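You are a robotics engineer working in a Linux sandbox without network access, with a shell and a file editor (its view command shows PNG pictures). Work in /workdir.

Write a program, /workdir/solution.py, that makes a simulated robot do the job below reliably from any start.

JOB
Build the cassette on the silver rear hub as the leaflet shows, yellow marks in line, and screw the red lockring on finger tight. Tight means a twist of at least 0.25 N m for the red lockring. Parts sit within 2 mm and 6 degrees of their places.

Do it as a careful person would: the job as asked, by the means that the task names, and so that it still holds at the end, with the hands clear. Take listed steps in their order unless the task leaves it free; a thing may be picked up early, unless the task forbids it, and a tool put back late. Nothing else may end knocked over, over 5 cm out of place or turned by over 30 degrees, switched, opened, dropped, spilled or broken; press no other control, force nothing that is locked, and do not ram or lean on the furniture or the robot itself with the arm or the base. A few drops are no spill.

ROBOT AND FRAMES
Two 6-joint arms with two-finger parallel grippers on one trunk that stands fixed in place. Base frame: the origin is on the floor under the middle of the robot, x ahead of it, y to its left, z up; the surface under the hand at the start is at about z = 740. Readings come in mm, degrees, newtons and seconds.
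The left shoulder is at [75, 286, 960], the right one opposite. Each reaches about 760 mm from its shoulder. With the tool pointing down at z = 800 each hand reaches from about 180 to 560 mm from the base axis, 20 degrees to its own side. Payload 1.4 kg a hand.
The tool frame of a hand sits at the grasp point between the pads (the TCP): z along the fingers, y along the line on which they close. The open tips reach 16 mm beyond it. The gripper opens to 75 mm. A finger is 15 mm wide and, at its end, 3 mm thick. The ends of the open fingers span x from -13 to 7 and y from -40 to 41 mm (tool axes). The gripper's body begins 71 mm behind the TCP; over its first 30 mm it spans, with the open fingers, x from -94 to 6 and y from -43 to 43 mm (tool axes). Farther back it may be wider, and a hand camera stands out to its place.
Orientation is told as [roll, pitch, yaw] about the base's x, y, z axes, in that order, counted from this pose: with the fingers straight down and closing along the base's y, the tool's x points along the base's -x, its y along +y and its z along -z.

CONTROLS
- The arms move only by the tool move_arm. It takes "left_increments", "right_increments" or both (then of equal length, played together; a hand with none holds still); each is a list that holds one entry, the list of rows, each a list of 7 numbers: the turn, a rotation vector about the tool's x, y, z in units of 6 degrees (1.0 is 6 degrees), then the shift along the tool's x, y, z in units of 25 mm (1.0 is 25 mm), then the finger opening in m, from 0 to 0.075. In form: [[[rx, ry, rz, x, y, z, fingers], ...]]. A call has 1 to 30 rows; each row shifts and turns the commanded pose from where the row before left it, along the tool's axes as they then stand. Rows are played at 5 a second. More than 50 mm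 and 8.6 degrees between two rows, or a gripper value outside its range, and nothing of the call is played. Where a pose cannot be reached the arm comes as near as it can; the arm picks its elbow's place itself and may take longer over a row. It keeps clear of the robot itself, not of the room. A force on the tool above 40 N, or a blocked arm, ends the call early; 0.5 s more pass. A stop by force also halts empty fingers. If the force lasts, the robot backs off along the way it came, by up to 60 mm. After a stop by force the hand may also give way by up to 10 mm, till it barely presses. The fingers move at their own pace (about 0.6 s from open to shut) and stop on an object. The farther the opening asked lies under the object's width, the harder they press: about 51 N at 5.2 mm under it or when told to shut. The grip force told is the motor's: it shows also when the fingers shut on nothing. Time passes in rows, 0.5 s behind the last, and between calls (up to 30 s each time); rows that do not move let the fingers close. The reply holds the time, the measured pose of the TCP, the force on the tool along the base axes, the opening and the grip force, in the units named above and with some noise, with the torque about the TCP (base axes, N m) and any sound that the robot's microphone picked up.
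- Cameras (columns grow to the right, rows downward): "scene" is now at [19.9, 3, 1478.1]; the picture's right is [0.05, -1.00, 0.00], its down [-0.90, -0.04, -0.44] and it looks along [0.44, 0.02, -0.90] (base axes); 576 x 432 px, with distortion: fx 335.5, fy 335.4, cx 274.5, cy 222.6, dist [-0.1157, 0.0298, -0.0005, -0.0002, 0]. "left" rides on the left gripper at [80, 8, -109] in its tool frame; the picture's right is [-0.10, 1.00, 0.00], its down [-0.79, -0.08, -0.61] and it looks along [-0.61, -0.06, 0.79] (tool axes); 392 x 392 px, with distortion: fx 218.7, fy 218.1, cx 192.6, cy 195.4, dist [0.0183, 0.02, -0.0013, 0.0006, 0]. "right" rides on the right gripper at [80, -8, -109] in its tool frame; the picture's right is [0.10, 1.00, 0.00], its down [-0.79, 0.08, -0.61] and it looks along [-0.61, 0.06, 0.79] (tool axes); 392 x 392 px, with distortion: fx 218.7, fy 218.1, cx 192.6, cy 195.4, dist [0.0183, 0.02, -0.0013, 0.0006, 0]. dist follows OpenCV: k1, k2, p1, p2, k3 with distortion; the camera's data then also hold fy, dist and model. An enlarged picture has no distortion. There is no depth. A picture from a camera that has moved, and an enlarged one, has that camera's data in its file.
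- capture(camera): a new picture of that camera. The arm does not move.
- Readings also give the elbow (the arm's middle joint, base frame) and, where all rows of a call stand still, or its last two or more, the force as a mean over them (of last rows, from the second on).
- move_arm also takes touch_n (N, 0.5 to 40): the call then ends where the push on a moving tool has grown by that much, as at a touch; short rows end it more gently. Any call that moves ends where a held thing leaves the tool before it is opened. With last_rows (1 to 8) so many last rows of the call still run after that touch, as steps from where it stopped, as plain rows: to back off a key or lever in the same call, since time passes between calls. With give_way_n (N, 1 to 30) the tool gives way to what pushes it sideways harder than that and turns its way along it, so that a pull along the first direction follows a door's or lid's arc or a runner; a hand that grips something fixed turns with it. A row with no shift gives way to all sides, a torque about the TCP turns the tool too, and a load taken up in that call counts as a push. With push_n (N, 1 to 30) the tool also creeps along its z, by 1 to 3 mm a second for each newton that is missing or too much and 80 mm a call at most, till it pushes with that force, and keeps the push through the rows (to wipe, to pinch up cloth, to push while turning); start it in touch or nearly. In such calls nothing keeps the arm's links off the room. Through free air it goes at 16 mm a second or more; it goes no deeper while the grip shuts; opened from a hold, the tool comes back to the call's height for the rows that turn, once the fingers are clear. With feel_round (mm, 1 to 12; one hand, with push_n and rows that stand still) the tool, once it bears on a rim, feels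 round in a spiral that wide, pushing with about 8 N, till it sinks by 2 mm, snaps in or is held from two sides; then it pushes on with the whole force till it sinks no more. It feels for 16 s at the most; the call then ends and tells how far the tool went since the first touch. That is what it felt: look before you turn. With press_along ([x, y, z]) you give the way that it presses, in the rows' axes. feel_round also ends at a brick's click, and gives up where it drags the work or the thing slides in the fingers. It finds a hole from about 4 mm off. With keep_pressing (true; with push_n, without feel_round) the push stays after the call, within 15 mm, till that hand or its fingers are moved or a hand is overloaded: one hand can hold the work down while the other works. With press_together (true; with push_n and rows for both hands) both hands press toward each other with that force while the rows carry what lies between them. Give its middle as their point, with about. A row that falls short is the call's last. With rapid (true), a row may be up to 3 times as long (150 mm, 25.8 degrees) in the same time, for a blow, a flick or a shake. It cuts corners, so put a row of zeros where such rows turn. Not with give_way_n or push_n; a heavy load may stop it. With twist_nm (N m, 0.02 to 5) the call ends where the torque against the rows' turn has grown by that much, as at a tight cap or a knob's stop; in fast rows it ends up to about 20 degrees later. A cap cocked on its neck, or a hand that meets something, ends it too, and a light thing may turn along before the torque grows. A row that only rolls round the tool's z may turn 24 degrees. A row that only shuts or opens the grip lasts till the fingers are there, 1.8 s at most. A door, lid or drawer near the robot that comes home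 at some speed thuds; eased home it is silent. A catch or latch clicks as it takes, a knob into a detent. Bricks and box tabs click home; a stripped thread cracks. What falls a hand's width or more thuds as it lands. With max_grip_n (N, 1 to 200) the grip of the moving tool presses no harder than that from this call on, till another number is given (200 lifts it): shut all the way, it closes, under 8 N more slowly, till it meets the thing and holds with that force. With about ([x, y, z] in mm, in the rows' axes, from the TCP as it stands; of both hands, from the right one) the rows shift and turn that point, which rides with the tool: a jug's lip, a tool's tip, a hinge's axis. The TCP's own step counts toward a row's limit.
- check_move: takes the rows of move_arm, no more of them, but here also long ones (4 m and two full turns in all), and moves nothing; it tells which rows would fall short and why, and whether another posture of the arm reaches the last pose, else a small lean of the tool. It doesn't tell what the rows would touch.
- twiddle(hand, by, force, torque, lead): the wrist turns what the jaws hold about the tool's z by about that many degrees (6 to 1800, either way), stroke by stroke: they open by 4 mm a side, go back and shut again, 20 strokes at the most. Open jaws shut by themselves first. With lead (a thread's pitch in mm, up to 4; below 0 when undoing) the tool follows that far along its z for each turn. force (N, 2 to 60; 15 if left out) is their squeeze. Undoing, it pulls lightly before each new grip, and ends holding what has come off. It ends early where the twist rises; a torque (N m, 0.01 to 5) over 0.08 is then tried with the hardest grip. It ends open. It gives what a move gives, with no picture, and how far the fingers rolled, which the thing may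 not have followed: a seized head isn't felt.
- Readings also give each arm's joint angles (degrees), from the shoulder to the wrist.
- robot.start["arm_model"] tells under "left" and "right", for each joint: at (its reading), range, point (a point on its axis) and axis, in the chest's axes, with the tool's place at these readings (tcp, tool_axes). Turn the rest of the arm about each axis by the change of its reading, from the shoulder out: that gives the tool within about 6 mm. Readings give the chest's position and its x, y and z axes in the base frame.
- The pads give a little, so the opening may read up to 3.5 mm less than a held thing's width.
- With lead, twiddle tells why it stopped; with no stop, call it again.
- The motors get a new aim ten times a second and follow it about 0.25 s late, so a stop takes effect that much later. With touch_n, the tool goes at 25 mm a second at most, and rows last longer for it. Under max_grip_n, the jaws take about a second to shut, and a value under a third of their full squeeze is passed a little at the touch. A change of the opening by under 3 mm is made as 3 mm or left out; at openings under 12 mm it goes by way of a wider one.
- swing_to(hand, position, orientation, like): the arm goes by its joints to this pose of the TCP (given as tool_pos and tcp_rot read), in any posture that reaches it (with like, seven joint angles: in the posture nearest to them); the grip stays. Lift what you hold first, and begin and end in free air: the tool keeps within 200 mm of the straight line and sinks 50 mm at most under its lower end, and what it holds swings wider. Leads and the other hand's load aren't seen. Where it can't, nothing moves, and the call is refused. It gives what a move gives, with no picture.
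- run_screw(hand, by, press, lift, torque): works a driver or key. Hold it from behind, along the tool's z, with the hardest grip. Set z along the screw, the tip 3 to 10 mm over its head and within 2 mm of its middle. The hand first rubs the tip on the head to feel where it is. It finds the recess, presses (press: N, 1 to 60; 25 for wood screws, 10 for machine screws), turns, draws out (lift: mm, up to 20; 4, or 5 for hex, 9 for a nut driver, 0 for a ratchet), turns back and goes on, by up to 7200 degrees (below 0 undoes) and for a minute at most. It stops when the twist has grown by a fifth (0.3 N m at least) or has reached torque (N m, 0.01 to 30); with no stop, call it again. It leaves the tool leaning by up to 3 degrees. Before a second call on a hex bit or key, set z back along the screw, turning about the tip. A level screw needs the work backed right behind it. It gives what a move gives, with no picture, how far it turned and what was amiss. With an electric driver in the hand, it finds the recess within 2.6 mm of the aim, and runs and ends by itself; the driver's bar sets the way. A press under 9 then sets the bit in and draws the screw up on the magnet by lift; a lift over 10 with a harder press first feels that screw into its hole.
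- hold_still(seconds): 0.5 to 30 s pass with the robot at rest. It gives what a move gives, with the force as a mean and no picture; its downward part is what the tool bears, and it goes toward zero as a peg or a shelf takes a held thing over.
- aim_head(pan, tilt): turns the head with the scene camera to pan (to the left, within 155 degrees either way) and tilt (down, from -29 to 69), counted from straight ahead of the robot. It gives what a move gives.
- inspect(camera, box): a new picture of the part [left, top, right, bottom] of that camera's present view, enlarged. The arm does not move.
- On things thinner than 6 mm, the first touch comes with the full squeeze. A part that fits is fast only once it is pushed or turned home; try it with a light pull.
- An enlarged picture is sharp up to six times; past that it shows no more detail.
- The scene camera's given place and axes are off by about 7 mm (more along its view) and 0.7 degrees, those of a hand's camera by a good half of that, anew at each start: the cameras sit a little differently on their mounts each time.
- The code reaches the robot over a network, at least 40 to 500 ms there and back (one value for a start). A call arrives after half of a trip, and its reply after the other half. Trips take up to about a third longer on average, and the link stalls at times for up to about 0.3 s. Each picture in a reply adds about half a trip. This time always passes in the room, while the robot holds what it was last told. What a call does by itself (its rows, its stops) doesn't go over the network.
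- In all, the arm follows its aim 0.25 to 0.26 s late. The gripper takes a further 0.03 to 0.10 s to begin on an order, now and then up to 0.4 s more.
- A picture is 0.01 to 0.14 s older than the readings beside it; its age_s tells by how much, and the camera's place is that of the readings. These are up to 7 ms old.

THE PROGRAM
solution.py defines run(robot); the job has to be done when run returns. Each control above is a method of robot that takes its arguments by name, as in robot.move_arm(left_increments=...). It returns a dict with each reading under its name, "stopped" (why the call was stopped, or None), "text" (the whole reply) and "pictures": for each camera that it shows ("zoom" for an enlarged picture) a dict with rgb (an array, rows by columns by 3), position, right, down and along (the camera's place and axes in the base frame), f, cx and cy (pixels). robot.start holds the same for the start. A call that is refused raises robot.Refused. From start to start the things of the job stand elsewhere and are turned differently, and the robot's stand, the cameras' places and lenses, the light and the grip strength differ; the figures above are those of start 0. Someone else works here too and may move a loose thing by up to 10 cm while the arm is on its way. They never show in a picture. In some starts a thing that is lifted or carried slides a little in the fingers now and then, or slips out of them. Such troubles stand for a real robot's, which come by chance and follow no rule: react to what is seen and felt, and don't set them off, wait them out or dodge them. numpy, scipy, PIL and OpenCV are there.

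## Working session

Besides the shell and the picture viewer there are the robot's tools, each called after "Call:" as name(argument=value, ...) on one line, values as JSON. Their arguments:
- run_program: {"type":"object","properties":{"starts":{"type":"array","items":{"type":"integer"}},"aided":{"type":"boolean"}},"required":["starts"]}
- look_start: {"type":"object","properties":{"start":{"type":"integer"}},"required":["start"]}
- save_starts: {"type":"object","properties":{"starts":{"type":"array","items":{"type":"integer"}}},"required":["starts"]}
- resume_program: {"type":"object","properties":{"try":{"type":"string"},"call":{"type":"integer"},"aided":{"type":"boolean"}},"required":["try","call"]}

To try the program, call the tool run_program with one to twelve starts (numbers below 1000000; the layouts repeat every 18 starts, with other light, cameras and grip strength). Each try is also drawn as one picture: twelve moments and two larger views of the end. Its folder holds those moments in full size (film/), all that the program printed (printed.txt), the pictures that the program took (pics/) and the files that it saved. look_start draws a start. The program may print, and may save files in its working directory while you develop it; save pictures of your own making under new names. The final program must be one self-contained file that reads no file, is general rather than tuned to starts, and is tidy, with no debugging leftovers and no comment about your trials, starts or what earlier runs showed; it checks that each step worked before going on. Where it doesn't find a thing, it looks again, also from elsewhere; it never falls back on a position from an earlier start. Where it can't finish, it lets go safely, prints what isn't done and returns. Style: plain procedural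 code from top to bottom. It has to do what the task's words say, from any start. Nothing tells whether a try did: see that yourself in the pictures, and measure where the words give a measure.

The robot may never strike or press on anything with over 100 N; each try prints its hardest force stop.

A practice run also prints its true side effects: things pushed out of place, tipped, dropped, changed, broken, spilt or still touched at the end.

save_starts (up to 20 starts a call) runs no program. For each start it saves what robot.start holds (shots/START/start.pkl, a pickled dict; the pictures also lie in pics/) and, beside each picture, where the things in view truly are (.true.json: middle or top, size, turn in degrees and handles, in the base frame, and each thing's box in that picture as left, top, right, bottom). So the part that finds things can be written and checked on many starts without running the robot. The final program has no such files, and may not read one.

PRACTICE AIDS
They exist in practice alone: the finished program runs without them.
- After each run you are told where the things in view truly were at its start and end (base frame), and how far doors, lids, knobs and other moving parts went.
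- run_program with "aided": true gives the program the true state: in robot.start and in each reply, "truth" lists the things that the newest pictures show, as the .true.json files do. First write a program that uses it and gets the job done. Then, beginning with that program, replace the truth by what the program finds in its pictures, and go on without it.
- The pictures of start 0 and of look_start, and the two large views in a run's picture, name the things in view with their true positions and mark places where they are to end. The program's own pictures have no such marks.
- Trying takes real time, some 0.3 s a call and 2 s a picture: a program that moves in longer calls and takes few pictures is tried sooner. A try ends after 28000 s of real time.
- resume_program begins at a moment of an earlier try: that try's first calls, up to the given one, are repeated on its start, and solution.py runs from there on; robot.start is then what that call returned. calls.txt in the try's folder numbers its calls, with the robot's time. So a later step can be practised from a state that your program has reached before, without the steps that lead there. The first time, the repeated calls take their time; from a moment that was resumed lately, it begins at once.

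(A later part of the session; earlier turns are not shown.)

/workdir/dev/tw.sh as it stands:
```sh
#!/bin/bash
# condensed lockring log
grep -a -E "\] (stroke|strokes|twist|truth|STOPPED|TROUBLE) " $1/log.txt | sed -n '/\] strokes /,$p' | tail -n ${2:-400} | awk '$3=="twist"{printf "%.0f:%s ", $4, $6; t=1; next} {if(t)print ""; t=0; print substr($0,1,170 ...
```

```bash
cd /workdir; cat dev/src/88_lockring.py
```

```text
# ---------------------------------------------------------------- screwing the lockring on
# The arms can't stand upright over the hub, so a leaning hand turns the ring in strokes round the hub's axis.
# The twists are readings, of which up to 0.2 N m is the joints' friction.

THREAD_PITCH = 1.0
TIGHTENING_TWIST = 0.6
HOLDING_TWIST = 0.45
STROKE_STEP = 5
STROKE_OPENING = 58.0
SEATED_RING_TOP = stack_top(LEAFLET_ORDER[:-1]) + rim_height_of("lockring")


def start_thread(bench, hand):
    """Set the held lockring on the freehub and turn it in under a light push, as far as the arm allows."""
    line_up(bench, hand)
    lower(bench, hand, 3, -3)
    aims = []
    for angle in range(4, 61, 4):
        pose = over_hub(bench, hand, -3, -angle)
        if room_of(posture_for(hand, pose)) < 5 or room_of(posture_for(hand, shifted(pose, 45 * UP))) < 2:
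            break
        aims.append(reading_for(hand, pose))
    play(bench, hand, aims, rest=1, twist_nm=TIGHTENING_TWIST)
    sight_held(bench, hand, 3)
    place, rotation = held_on_hub(bench, hand)
    if norm(place[:2]) > 1.6 or place[2] > 4 or norm(rotation[:2]) > 4:
        raise Trouble("the lockring doesn't sit on its thread")
    let_go(bench, hand, 45 * UP)


def ring_grasp(bench, top, azimuth, lean):
    return compose((bench.hub[0] + top * bench.hub[1][:, 2], np.eye(3)), rim_grasp("lockring", azimuth, lean, TIP_DEPTH["lockring"]))


def plan_strokes(bench):
    """The hand, its lean and its azimuths, clockwise, for a long stroke that has room."""
    posts, plans = obstacles(bench), []
    for hand, lean in product(bench.hands.values(), range(10, 46, 5)):
        azimuths, rooms = list(range(180, -180, -STROKE_STEP)), []
        for azimuth in azimuths:
            joints = posture_for(hand, ring_grasp(bench, SEATED_RING_TOP + 5, azimuth, lean))
            free = gap_to_posts(arm_balls(hand, joints, STROKE_OPENING)[BODY], posts) > 15
            rooms.append(room_of(joints) * free)
        for first, count in product(range(len(azimuths) - 26), range(6, 27)):
            if min(rooms[first:first + count]) > 5:
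                score = count + 0.5 * min(rooms[first], 16) - 0.15 * lean
                plans.append((score, hand, lean, azimuths[first:first + count]))
    if not plans:
        raise Trouble("neither hand has room to turn the lockring")
    return max(plans, key=lambda plan: plan[0])[1:]


def sight_ring(bench, hand, span):
    """Correct the hand's true pose by the cassette, and give the height of the lockring's top over the freehub."""
    view, outline = bearings_from_hub(bench, hand, span), part_outline("lockring")
    guesses = [compose(bench.hub, ((SEATED_RING_TOP + rise) * UP, np.eye(3))) for rise in range(0, 9, 2)]
    seen, share = max((refine([view], outline, guess, [0.5, 0.5, 3, 0.5, 0.5, 0.5]) for guess in guesses), key=lambda fit: fit[1])
    note("ring", view, [(outline, seen)], share, relative(bench.hub, seen)[0])
    if share < SURE_SHARE:
        raise Trouble("the lockring can't be made out on the hub")
    return relative(bench.hub, seen)[0][2]


def come_to_ring(bench, hand, lean, azimuth):
    """Bring the open fingers to just over the ring, and give the height of its top."""
    travel(bench, hand, ring_grasp(bench, stack_top(LEAFLET_ORDER) + 31, azimuth, lean), STROKE_OPENING)
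    glide(bench, hand, ring_grasp(bench, sight_ring(bench, hand, 15) + 8, azimuth, lean))
    return sight_ring(bench, hand, 4)


def grip_ring(bench, hand, top, lean, azimuth):
    """Shut the fingers on the ring. Gives a function for the hand's aim at any azimuth and rise from there."""
    spare = np.clip(top - SEATED_RING_TOP, 0, 3) / 2
    start = ring_grasp(bench, top - spare, azimuth, lean)
    settle_by_hub(bench, hand, start, [2.0, 2.0, 0.9 + spare])
    with suppress(Trouble):
        play(bench, hand, [], 0.0, rest=3, max_grip_n=200)
    note("ring grip", hand.width, true_pose(hand)[0] - start[0])
    correction = joints_for(hand.side, reading_for(hand, start)) - posture_for(hand, start)

    def aim_at(angle, rise):
        return pose_at(hand.side, posture_for(hand, ring_grasp(bench, top - spare + rise, angle, lean)) + correction)

    return aim_at


def swing_back(bench, hand, aim_at, azimuths):
    """Open the fingers and go round the ring to the first of these azimuths."""
    reached = np.argmin([norm(turn_vector(aim_at(azimuth, 0)[1].T @ hand.read[1])) for azimuth in azimuths])
    note("stroke", reached * STROKE_STEP, hand.width, hand.force, hand.torque * 100)
    play(bench, hand, [hand.aim] * 3 + [aim_at(azimuth, 4) for azimuth in azimuths[reached::-1]], STROKE_OPENING)


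def stroke(bench, hand, top, lean, azimuths):
    """Take hold of the ring, turn it, and swing back. Tells whether the twist stopped it."""
    aim_at, resisted = grip_ring(bench, hand, top, lean, azimuths[0]), False
    if is_gripping(hand, "lockring"):
        along_thread = [aim_at(azimuth, THREAD_PITCH * (azimuth - azimuths[0]) / 360 - 0.5) for azimuth in azimuths[1:]]
        with suppress(Trouble):
            resisted = play(bench, hand, along_thread, twist_nm=TIGHTENING_TWIST)
    swing_back(bench, hand, aim_at, azimuths)
    return resisted


def twist_ring(bench, hand, aim_at, angles, wanted):
    """Turn the held ring from angle to angle till it meets the wanted twist, which is negative for undoing.
    Gives whether it did, and the angle reached."""
    for angle in angles:
        if not is_gripping(hand, "lockring"):
            break
        with suppress(Trouble):
            play(bench, hand, [aim_at(angle, -0.3)], rest=2)
            note("twist", float(angle), hand.width, hand.torque[2])
            if hand.torque[2] / wanted > 1 and is_gripping(hand, "lockring"):
                return True, angle
    return False, angle


def tighten(bench, hand, top, lean, azimuths):
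    """Turn the ring on in small steps, and then try it backward. Tells for each way whether it met the twist."""
    aim_at = grip_ring(bench, hand, top, lean, azimuths[3])
    stopped, angle = twist_ring(bench, hand, aim_at, np.arange(azimuths[3], azimuths[-1], -2.5), TIGHTENING_TWIST)
    holds, _ = twist_ring(bench, hand, aim_at, angle + np.arange(4, 19, 1.5), -HOLDING_TWIST)
    swing_back(bench, hand, aim_at, azimuths)
    return stopped, holds


def run_in(bench, hand, lean, azimuths):
    """Turn the ring in till it stops. Tells whether it is then down on the cassette and holds against undoing."""
    top = lowest = come_to_ring(bench, hand, lean, azimuths[0])
    idle, stopped, holds = 0, False, False
    while not (stopped or holds):
        if idle == 12:
            raise Trouble("the lockring doesn't draw down")
        resisted = stroke(bench, hand, top, lean, azimuths)
        top = sight_ring(bench, hand, 4)
        idle, lowest = (0, top) if top < lowest - 0.6 else (idle + 1, lowest)
        if resisted or idle > 3:
            stopped, holds = tighten(bench, hand, top, lean, azimuths)
            top = sight_ring(bench, hand, 4)
    glide(bench, hand, shifted(true_pose(hand), 40 * UP))
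    return holds and top < SEATED_RING_TOP + 1.2


def undo_turn(bench, hand, lean, azimuths):
    """Turn the ring back by a whole turn."""
    top = come_to_ring(bench, hand, lean, azimuths[-1])
    for _ in range(0, 360, np.ptp(azimuths)):
        stroke(bench, hand, top, lean, azimuths[::-1])
        top = sight_ring(bench, hand, 4)
    glide(bench, hand, shifted(true_pose(hand), 40 * UP))


def screw_down(bench):
    """Screw the lockring tight. One that catches without holding is freed and run in anew."""
    hand, lean, azimuths = plan_strokes(bench)
    note("strokes", hand.name, lean, azimuths[0], azimuths[-1])
    park(bench, bench.hands[OTHER[hand.name]])
    if not run_in(bench, hand, lean, azimuths):
        print("Turning the lockring back, because it has caught without holding.")
        undo_turn(bench, hand, lean, azimuths)
        if not run_in(bench, hand, lean, azimuths):
            raise Trouble("the lockring catches before it is tight")
```

```bash
cd /workdir; for s in 413 414; do echo == $s; dev/tw.sh runs/073_start$s | cut -c1-400; done
```

```text
== 413
[636 1097s] strokes left 45 20 -90
[651 1137s] stroke 110 37.20 [-4.4  0.9 -4.4] [-9. 39. 14.]
[657 1154s] stroke 110 38.00 [ 1.6  0.  -1. ] [-3. 29.  4.]
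[667 1178s] stroke 110 37.60 [-6.8  2.5 -2.7] [-2.  2. 11.]
[675 1198s] stroke 110 37.60 [-3.6  0.8 -3.8] [-2.  4.  9.]
[681 1216s] stroke 110 38.40 [-3.2  0.8 -3.4] [-2. 35.  7.]
[687 1232s] stroke 110 37.20 [-0.9 -0.5 -2.3] [-8. 41.  6.]
[693 1250s] stroke 110 38.00 [ 2.3 -1.1 -1. ] [ 7. 35.  4.]
[701 1270s] stroke 110 37.60 [-4.8  0.5 -1.7] [-6. 39.  8.]
[707 1286s] stroke 110 37.20 [-5.5  1.  -2.6] [14. 19. 11.]
[713 1304s] stroke 110 38.40 [-5.9  1.9 -1.9] [-2. 24. 10.]
[721 1324s] stroke 110 37.60 [-3.1  0.7 -2.3] [-5. 31.  8.]
[729 1344s] stroke 110 37.60 [-3.9  0.1 -3.8] [ 2. 20. 10.]
[737 1365s] stroke 110 38.00 [-5.1  0.1 -3.5] [-7. 23. 12.]
[745 1386s] stroke 110 37.20 [ 2.2 -0.8 -1.6] [ 0. 36.  7.]
[755 1410s] stroke 110 37.20 [-6.5  1.1 -1.8] [-6. 25. 10.]
[765 1434s] stroke 110 38.40 [-2.9 -0.1 -2.6] [ 3. 39.  8.]
[777 1463s] stroke 110 36.80 [-4.9  0.4 -2.7] [-6. 27.  9.]
[785 1483s] stroke 110 37.20 [-4.2  1.7 -2.7] [ 3. 37.  9.]
[791 1500s] stroke 110 38.00 [ 1.4 -0.5 -1. ] [ 1. 31. 10.]
[799 1523s] stroke 110 36.80 [-0.8 -0.7 -2.3] [ 7.  3. 45.]
[805 1539s] STOPPED row 9 (left hand): the torque grew by the amount asked
[805 1539s] stroke 40 37.20 [-1.8  0.9 -1.4] [ 20. -12.   4.]
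5:0.07 2:0.37 0:0.55 -2:0.61 2:0.00 3:-0.17 4:0.30 6:-0.03 8:-0.12 9:-0.23 10:-0.30 12:-0.32 14:-0.32 15:-0.41 
[830 1577s] stroke 10 36.80 [-2.1  2.9 -1.6] [ 17.  10. -41.]
[854 1623s] stroke 0 0.00 [-2.5  1.6  0. ] [ 4. -1. -1.]
[860 1632s] STOPPED row 5 (left hand): the torque grew by the amount asked
[860 1632s] stroke 15 36.80 [-3.5  1.4 -1.3] [-3.  2.  3.]
[880 1669s] STOPPED row 4 (left hand): the torque grew by the amount asked
[880 1669s] stroke 15 37.20 [-3.6  0.9  0.4] [-2.  6.  3.]
[890 1686s] STOPPED row 5 (left hand): the torque grew by the amount asked
[890 1686s] stroke 15 37.20 [-1.6  0.   0.2] [-1. -4.  3.]
[903 1710s] STOPPED row 3 (left hand): the torque grew by the amount asked
[903 1710s] stroke 5 36.80 [-4.3  5.1  0. ] [-19. -15. -14.]
5:0.13 2:0.28 0:0.43 -2:0.46 -5:0.45 -8:0.45 -10:0.17 -12:0.19 -15:0.30 -18:0.38 -20:0.48 -22:0.53 -25:0.60 -28:0.66 -24:0.03 -22:-0.19 -20:-0.19 -19:-0.33 -18:-0.28 -16:-0.31 -14:-0.54 
[931 1748s] stroke 35 37.20 [ 2.2  1.1 -2.6] [ -2.  -1. -54.]
== 414
[693 1518s] strokes right 15 85 -40
[705 1557s] stroke 125 37.90 [-3.5 -2.7  0. ] [ 1. -1.  5.]
[711 1577s] stroke 125 38.10 [-0.9 -1.1 -0.3] [-13.  11.   9.]
[717 1597s] stroke 125 38.10 [-2.2 -0.7  0.2] [-23.  30.   5.]
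[723 1618s] stroke 125 37.80 [-6.  -6.  -0.2] [ 34. -35.   8.]
[729 1638s] stroke 125 37.10 [-1.4 -2.1  0.7] [ 25. -25.  -1.]
[735 1658s] stroke 125 37.40 [-1.3 -2.1 -0.5] [0. 3. 5.]
[741 1679s] stroke 125 37.90 [-2.7 -3.8 -0.8] [3. 0. 5.]
[747 1699s] stroke 125 38.20 [ 2.5  0.6 -0.6] [ 4. -6.  5.]
[753 1719s] stroke 125 38.40 [-4.2 -3.3 -0.5] [ 18. -18.   7.]
[759 1739s] stroke 125 38.20 [-2.3 -2.3  0. ] [-43.  44.  10.]
[765 1760s] stroke 125 37.80 [-1.6 -2.1 -0.5] [ 3. -3.  9.]
[771 1780s] stroke 125 37.10 [-6.2 -5.9  0. ] [ 39. -41.   8.]
[779 1805s] stroke 125 37.30 [-2.5 -2.2  1. ] [-8.  3.  2.]
[787 1830s] stroke 125 37.60 [-5.4 -6.6  0.5] [ 38. -29.   8.]
[794 1849s] stroke 0 46.60 [1.9 1.3 0.6] [ 0.  0. -2.]
[800 1864s] stroke 125 37.80 [-3.6 -5.2 -0.1] [ 49. -30.   4.]
[806 1884s] stroke 125 38.10 [-3.3 -2.3  0.7] [-8.  5.  6.]
[812 1906s] stroke 120 38.10 [-0.5 -0.6  0.1] [-11.  15.  41.]
[828 1951s] STOPPED row 12 (right hand): the torque grew by the amount asked
[828 1951s] stroke 50 38.10 [-0.4 -0.9 -0.3] [-3.  0.  2.]
70:0.03 68:0.27 65:0.60 62:0.60 60:0.69 64:0.12 66:-0.13 67:-0.27 68:-0.38 70:-0.35 72:-0.34 73:-0.21 74:-0.23 76:-0.22 78:-0.30 
[858 2011s] stroke 10 37.10 [-2.2 -0.4  0.1] [  0.  -7. -30.]
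[862 2022s] TROUBLE the right arm was short of its aim
[876 2034s] strokes right 15 85 -40
[894 2085s] STOPPED row 5 (right hand): the torque grew by the amount asked
[894 2085s] stroke 15 37.10 [-0.9  0.3  0.1] [ 5.  4. -8.]
70:0.02 68:0.30 65:0.65 69:0.03 70:-0.14 72:-0.24 74:-0.32 75:-0.42 76:-0.61 
[910 2115s] stroke 10 37.10 [1.  1.3 1.7] [ -5.   8. -61.]
```

```bash
cd /workdir; cat dev/src/90_job.py; sed -n 1,219p dev/src/40_arms.py
```

```text
# ---------------------------------------------------------------- the job

HEAD_POSES = ((0, 62), (-14, 56), (14, 56))
TRIES = 8


def holding_hand(bench):
    return next((hand for hand in bench.hands.values() if hand.held), None)


def stand_back(bench):
    """Take both hands, with what they still hold, out of the scene camera's way."""
    for hand in sorted(bench.hands.values(), key=lambda hand: norm(hand.read[0] - (bench.hub or hand.read)[0])):
        at_hub = hand.held and norm(held_on_hub(bench, hand)[0][:2]) < 30
        if hand.held and hand.width < EMPTY_WIDTH:
            let_go(bench, hand, 10 * UP)
            bench.loose = bench.loose if at_hub else None
        elif at_hub:
            aims = line(hand.aim, shifted(hand.aim, max(38 - held_on_hub(bench, hand)[0][2], 0) * UP), 2.5)
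            play(bench, hand, trembling(hand, aims, np.linspace(1.4, 0, len(aims))), rest=1)
        with suppress(Trouble):
            park(bench, hand)
    for hand in bench.hands.values():
        park(bench, hand)


def survey(bench):
    """Find the hub and the parts that aren't on it or in a hand. If any is missing, turn the head and then use the hands' cameras."""
    kinds = None
    for pan, tilt in HEAD_POSES:
        aim_head(bench, pan, tilt)
        plan = plan_view(bench)
        hub = find_hub(bench, plan)
        if hub:
            bench.hub = hub
            under_way = holding_hand(bench) or bench.loose and sight_on_hub(bench, bench.loose.kind, ["scene"])
            kinds = LEAFLET_ORDER[len(bench.stack) + bool(under_way):]
            found = find_parts(bench, plan, kinds)
            bench.parts = [part for part in found if at_home(bench, part)]
            search_from_head(bench, kinds, [part for part in found if not at_home(bench, part)])
            if len(bench.parts) == len(kinds):
                break
    if kinds is None:
        raise Trouble("the hub can't be found")
    if not holding_hand(bench):
        search_from_hands(bench, kinds)
    if len(bench.parts) == len(kinds) and not under_way:
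        bench.loose = None
    for part in bench.parts:
        if part.kind not in SPROCKETS:
            part.pose = part.pose[0], part.pose[1] @ about("z", heading(bench.hub[1]) - heading(part.pose[1]))
        if at_home(bench, part) and not any(lies_on(part, home) for home in bench.homes):
            bench.homes.append(SimpleNamespace(kind=part.kind, pose=part.pose))
    levels = [home.pose[0][2] for home in bench.homes if home.kind in SPROCKETS]
    if levels:
        bench.floor = np.median(levels) - 22
    note("survey", len(bench.parts), bench.hub[0], heading(bench.hub[1]), bench.floor)


def take_stock(bench):
    """Stand back and see how things lie. Parts that have fallen go back on their pedestals."""
    for _ in range(4):
        stand_back(bench)
        survey(bench)
        fallen = [part for part in bench.parts if not at_home(bench, part)]
        if not fallen or holding_hand(bench):
            return
        retrieve(bench, max(fallen, key=lambda part: part.pose[0][2]))
    raise Trouble(f"the {name_of(fallen[0].kind)} doesn't stay on its pedestal")


def fetch(bench, kind):
    """Pick up the nearest part of this kind, planning anew if the hand's camera sees it turned otherwise."""
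    parts = [part for part in bench.parts if part.kind == kind]
    if not parts:
        raise Trouble(f"the {name_of(kind)} can't be found")
    part, failed = nearest(parts, bench.hub[0]), bench.grasp
    for _ in range(3):
        bench.grasp, planned = plan_grasp(bench, part, failed), part.pose
        hand, take = bench.grasp.hand, bench.grasp.take
        note("PART", kind, hand.name, bench.grasp.info, tilt_of(bench.grasp.tip), bench.grasp.askew, np.degrees(np.arcsin(-take[1][2, 2])))
        watch_hub(bench, bench.hands[OTHER[hand.name]], bench.grasp.postures)
        travel(bench, hand, shifted(way_in(part, take)[0], 15 * UP), opening_for(kind, take))
        sight_part(bench, hand, part, 22)
        if part.pose is planned:
            break
    pick(bench, part, bench.grasp)


def put_on(bench, kind):
    """Take up the step for this part where it stands: fetch it, put it on the hub and see it seated."""
    if holding_hand(bench) or bench.loose:
        watch_hub(bench, bench.hands[OTHER[bench.grasp.hand.name]], bench.grasp.postures[:4])
    else:
        fetch(bench, kind)
    hand = bench.grasp.hand
    if hand.held:
        carry_to_hub(bench, hand)
        (start_thread if kind == "lockring" else put_on_splines)(bench, hand)
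    see_seated(bench, hand, kind)
    bench.stack.append(kind)
    bench.grasp = bench.loose = None


def work_through(bench):
    """Do the leaflet's steps in their order. After any trouble stand back, look again and go on from there."""
    failures = 0
    while True:
        checkpoint(bench, f"{len(bench.stack)}_{failures}")  # note
        try:
            if failures > 1 and holding_hand(bench) and not is_pinched(holding_hand(bench).held.kind):
                stand_back(bench)
                if holding_hand(bench):
                    put_back(bench, holding_hand(bench))
            if failures or bench.hub is None:
                take_stock(bench)
            for hand in bench.hands.values():
                if not hand.sightings:
                    watch_hub(bench, hand)
            if len(bench.stack) == len(LEAFLET_ORDER):
                return screw_down(bench)
            put_on(bench, LEAFLET_ORDER[len(bench.stack)])
            failures = 0
        except (Trouble, bench.robot.Refused) as trouble:
            failures += 1
            note("TROUBLE", trouble)
            truth(bench, "")  # note
            if failures == TRIES:
                raise
            print(f"Looking again, because {trouble}.")


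def run(robot):
    bench = new_bench(robot)
    try:
        stand_back(bench)
        for hand in bench.hands.values():
            calibrate_camera(bench, hand)
        work_through(bench)
        print("The cassette is built and the lockring is tight.")
    except (Trouble, robot.Refused) as trouble:
        undone = [f"putting on the {name_of(kind)}" for kind in LEAFLET_ORDER[len(bench.stack):]]
        print(f"Stopped, because {trouble}. Not done: {', '.join(undone + ['tightening the lockring'])}.")
    with suppress(Trouble, robot.Refused):
        stand_back(bench)
        if holding_hand(bench):
            put_back(bench, holding_hand(bench))
            stand_back(bench)
# ---------------------------------------------------------------- the arms' geometry

JOINT_RANGE = np.array([[-148, 173], [-88, 118], [2, 175], [-88, 88], [2, 178], [-118, 118]], float)
UPPER_ARM, FOREARM, FOREARM_CRANK, WRIST_LINK = 264.0, 252.24, 13.761, 74.0
WRIST_TO_TCP = np.array([166.3, 0.0, -44.0])
WRIST_TO_TOOL = about("y", 90)
FULL_OPENING = 75.0
HAND, BODY, ARM, WRIST, UNLADEN = slice(46), slice(12, None), slice(42, None), slice(50, 51), slice(51)
DECK_CORNER = np.array([165.0, 430.0, 853.0])
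SHOULDER_BALL = np.array([[80.0, 300.0, 960.0, 52.0]])
JOINT_FRICTION = np.array([0.35, -0.7, 0.4, 0.5, 0.45, 0.4])


def shoulder_of(side):
    return np.array([60.0, 300.0 * side, 960.0])


def arm_at(side, joints):
    """The tool's pose at these joint angles, and the places of the elbow and the two wrist joints."""
    axes = about("z", -side * joints[0])
    shoulder = shoulder_of(side) + axes @ [20, 0, 0]
    axes = axes @ about("y", joints[1])
    elbow = shoulder + axes @ [0, 0, UPPER_ARM]
    axes = axes @ about("y", joints[2] - 90)
    pitch_joint = elbow + axes @ [245, 0, 60]
    axes = axes @ about("y", joints[3])
    wrist = pitch_joint + axes @ [WRIST_LINK, 0, 0]
    axes = axes @ about("z", side * (joints[4] - 90)) @ about("x", -side * joints[5])
    return (wrist + axes @ WRIST_TO_TCP, axes @ WRIST_TO_TOOL), (elbow, pitch_joint, wrist)


def pose_at(side, joints):
    return arm_at(side, joints)[0]


def joints_for(side, pose):
    """The joint angles for a pose of the tool; beyond its reach, those of the stretched arm."""
    axes = pose[1] @ WRIST_TO_TOOL.T
    wrist = pose[0] - axes @ WRIST_TO_TCP - shoulder_of(side)
    axes = about("z", -bearing(wrist)) @ axes
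    pitch = np.arctan2(-axes[2, 0], axes[0, 0])
    yaw = np.degrees(np.arcsin(np.clip(axes[1, 0], -1, 1)))
    roll = np.degrees(np.arctan2(-axes[1, 2], axes[1, 1]))
    out = norm(wrist[:2]) - 20 - WRIST_LINK * np.cos(pitch)
    rise = wrist[2] + WRIST_LINK * np.sin(pitch)
    bend = np.arccos(np.clip((out ** 2 + rise ** 2 - UPPER_ARM ** 2 - FOREARM ** 2) / (2 * UPPER_ARM * FOREARM), -1, 1))
    lift = np.degrees(np.arctan2(out, rise) - np.arctan2(FOREARM * np.sin(bend), UPPER_ARM + FOREARM * np.cos(bend)))
    elbow = np.degrees(bend) + FOREARM_CRANK
    return np.array([-side * bearing(wrist), lift, elbow, wrap(np.degrees(pitch) - lift - elbow + 90),
                     90 + side * yaw, -side * roll])


def room_of(joints):
    """How far a posture is from the joints' limits, the stretched arm, a wrist over the shoulder and the robot's own body."""
    lift, forearm, pitch = np.radians(np.cumsum(joints[1:4]) - [0, FOREARM_CRANK, 0])
    out = UPPER_ARM * np.sin(lift) + FOREARM * np.sin(forearm) + WRIST_LINK * np.sin(pitch)
    room = min((joints - JOINT_RANGE[:, 0]).min(), (JOINT_RANGE[:, 1] - joints).min(), (joints[2] - 30) / 1.5, (out - 80) / 3)
    if room < 0:
        return room
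    balls = balls_at(1, joints, 40.0)
    return min(room, (gap_to_deck(balls) - 8) / 1.5, gap_between(balls[HAND], SHOULDER_BALL) / 1.5)


def leaning(azimuth, lean):
    """Tool axes with the fingers leaning from straight down toward azimuth, closing level."""
    return about("z", azimuth) @ about("y", -lean) @ HAND_DOWN


@cache
def hand_balls(side, opening):
    """Balls (middle and radius, in the tool's frame) that stand for the fingers, the gripper and its camera."""
    balls = [(x, s * (opening / 2 + y), z, y) for s in (1, -1)
             for x, z, y in ((5, 14, 2), (-3, 14, 2), (3, -10, 4), (-22, -10, 4), (-2, -35, 9), (-40, -35, 9))]
    balls += [(x, y, z, 3) for x in (-91, -68, -44, -20, 3) for y in (-40, 0, 40) for z in (-65, -98)]
    balls += [(-44, 0, z, 32) for z in (-120, -160)] + [(86, 9 * side, -118, 22), (35, 0, -115, 22)]
    return np.array(balls, float)


def balls_at(side, joints, opening):
    (place, axes), (elbow, pitch_joint, wrist) = arm_at(side, joints)
    balls = hand_balls(side, opening)
    links = [elbow + (pitch_joint - elbow) * f for f in (0.25, 0.5, 0.75, 1.0)] + [wrist]
    return np.vstack([np.column_stack([balls[:, :3] @ axes.T + place, balls[:, 3]]),
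                      np.column_stack([links, [42, 42, 45, 50, 42]])])


def arm_balls(hand, joints, opening):
    return balls_at(hand.side, joints + hand.offsets, opening) + [*hand.base, 0]


def gap_to_posts(balls, posts):
    """The least gap between balls and upright posts, given as rows of x, y, top and radius."""
    beside = np.linalg.norm(balls[:, None, :2] - posts[:, :2], axis=2) - posts[:, 3]
    above = balls[:, None, 2] - posts[:, 2]
    gap = np.where((beside > 0) & (above > 0), np.hypot(beside, above), np.maximum(beside, above))
    return float((gap - balls[:, 3:]).min())


def gap_to_deck(balls):
    """The least gap between balls and the deck that the robot's arms stand on."""
    beyond = np.column_stack([balls[:, 0], np.abs(balls[:, 1]), balls[:, 2]]) - DECK_CORNER
    return float((np.linalg.norm(beyond.clip(0), axis=1) + beyond.max(1).clip(None, 0) - balls[:, 3]).min())


def gap_between(balls, others):
    return float((np.linalg.norm(balls[:, None, :3] - others[:, :3], axis=2) - balls[:, 3:] - others[:, 3]).min())


def gap_to_sight(balls, eye, target):
    """The least gap between balls and the line of sight from eye to target."""
    way = unit(target - eye)
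    along = ((balls[:, :3] - eye) @ way).clip(0, norm(target - eye))
    return float((np.linalg.norm(balls[:, :3] - eye - along[:, None] * way, axis=1) - balls[:, 3]).min())


# ---------------------------------------------------------------- moving a hand
# True poses are those in the scene camera's frame. A hand keeps the pose it was last told (aim), the pose
# it reads, and how its true pose differs from that just now (shift, twist). From all its sightings it
# learns how far its joints are off their readings (offsets) and its shoulder off its place (base).

SIGHTING_NOISE = np.array([2, 2, 2, 0.6, 0.6, 0.6])
LIKELY_ERRORS = np.array([0.7, 0.8, 1.3, 2.5, 2.5, 2.5, 9, 9, 7])


def new_hand(name):
    return SimpleNamespace(name=name, side=SIDE[name], aim=None, read=None, opening=FULL_OPENING, width=FULL_OPENING,
                           shift=np.zeros(3), twist=np.eye(3), sightings={}, offsets=np.zeros(6), base=np.zeros(3),
                           torque=np.zeros(3), mount=None, held=None)


def note_readings(bench, reply):
    for hand in bench.hands.values():
        if hand.name + "_tool_pos" in reply:
            axes = Rotation.from_euler("xyz", reply[hand.name + "_tcp_rot"], degrees=True).as_matrix() @ HAND_DOWN
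            hand.read = np.array(reply[hand.name + "_tool_pos"], float), axes
            hand.width, hand.torque = reply[hand.name + "_width"], np.array(reply[hand.name + "_torque"], float)
            hand.force = np.array(reply.get(hand.name + "_mean force", reply[hand.name + "_wrist_force"]), float)  # note
    return reply


def true_pose(hand):
    return hand.read[0] + hand.shift, hand.twist @ hand.read[1]


def reading_for(hand, pose):
    return pose[0] - hand.shift, hand.twist.T @ pose[1]


def posture_for(hand, pose):
    """The joint readings at which the hand has this true pose."""
    return joints_for(hand.side, shifted(pose, -hand.base)) - hand.offsets


def pose_of(hand, joints):
    """The hand's true pose at these joint readings."""
    return shifted(pose_at(hand.side, joints + hand.offsets), hand.base)


def set_true_pose(hand, pose):
    hand.shift, hand.twist = pose[0] - hand.read[0], pose[1] @ hand.read[1].T


def learn_true_pose(hand, pose):
    set_true_pose(hand, pose)
    joints = joints_for(hand.side, hand.read)
    slopes = [difference(pose_at(hand.side, joints + step), pose_at(hand.side, joints)) * 100 for step in np.eye(6) / 100]
    equations = np.column_stack([*slopes, np.eye(6, 3), difference(pose, hand.read)]) / SIGHTING_NOISE[:, None]
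    hand.sightings[tuple(joints // 30)] = equations
    rows = np.vstack([*hand.sightings.values(), np.eye(9, 10) / LIKELY_ERRORS[:, None]])
    hand.offsets, hand.base = np.split(np.linalg.lstsq(rows[:, :9], rows[:, 9], rcond=None)[0], [6])


def line(start, end, step=25.0, swing=5.0):
    """Poses along the straight way from start to end, one for each row."""
    count = max(1, int(np.ceil(max(norm(end[0] - start[0]) / step, norm(turn_vector(end[1] @ start[1].T)) / swing))))
    return [between(start, end, share) for share in np.arange(1, count + 1) / count]


def play(bench, hand, aims, opening=None, rest=0, **limits):
    """Lead the hand through these aims, one in each row, with one opening or one for each of them.
    Tells whether the twist limit ended the move; any other early stop is trouble."""
    openings = np.broadcast_to(hand.opening if opening is None else opening, max(len(aims), 1))
    steps = [(aim, width) for start, end, width in zip([hand.aim] + aims, aims, openings)
             for aim in line(start, end, 48, 8.4)]
    steps += [(aims[-1] if aims else hand.aim, openings[-1])] * rest
    for first in range(0, len(steps), 30):
        rows = []
        for aim, hand.opening in steps[first:first + 30]:
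            shift, rotation = relative(hand.aim, aim)
            rows.append([float(v) for v in (*turn_vector(rotation) / 6, *shift / 25, hand.opening / 1000)])
            hand.aim = aim
        reply = note_readings(bench, bench.robot.move_arm(**{hand.name + "_increments": [rows]}, **limits))
        if reply["stopped"] or "out of reach" in reply["text"]:
            hand.aim = hand.read
            if "torque grew" in str(reply["stopped"]):
                return True
            raise Trouble(f"the {hand.name} arm was {reply['stopped'] or 'short of its aim'}")
    return False


def glide(bench, hand, pose):
    """Move the hand straight to a true pose nearby."""
    play(bench, hand, line(hand.aim, reading_for(hand, pose), 10), rest=1)


def trembling(hand, aims, strengths):
    """The same aims with a tremble of the joints on them, about as large as friction lets them trail."""
    postures = [joints_for(hand.side, aim) + JOINT_FRICTION * strength * (-1) ** row
                for row, (aim, strength) in enumerate(zip(aims, np.broadcast_to(strengths, len(aims))))]
    return [pose_at(hand.side, joints.clip(*JOINT_RANGE.T)) for joints in postures]


def settle(bench, hand, pose, trust=0.5):
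    """Move to a true pose and shake the joints' friction out there. The reading then tells where the aim lies."""
    way = line(hand.aim, reading_for(hand, pose), 8, 3)
    aims = trembling(hand, way + way[-1:] * 13, np.r_[np.full(len(way) - 1, 1.8), np.linspace(1.8, 0.5, 14)])
    play(bench, hand, aims + way[-1:])
    note("settled", difference(hand.read, hand.aim))
    hand.aim = between(hand.aim, hand.read, trust)
```

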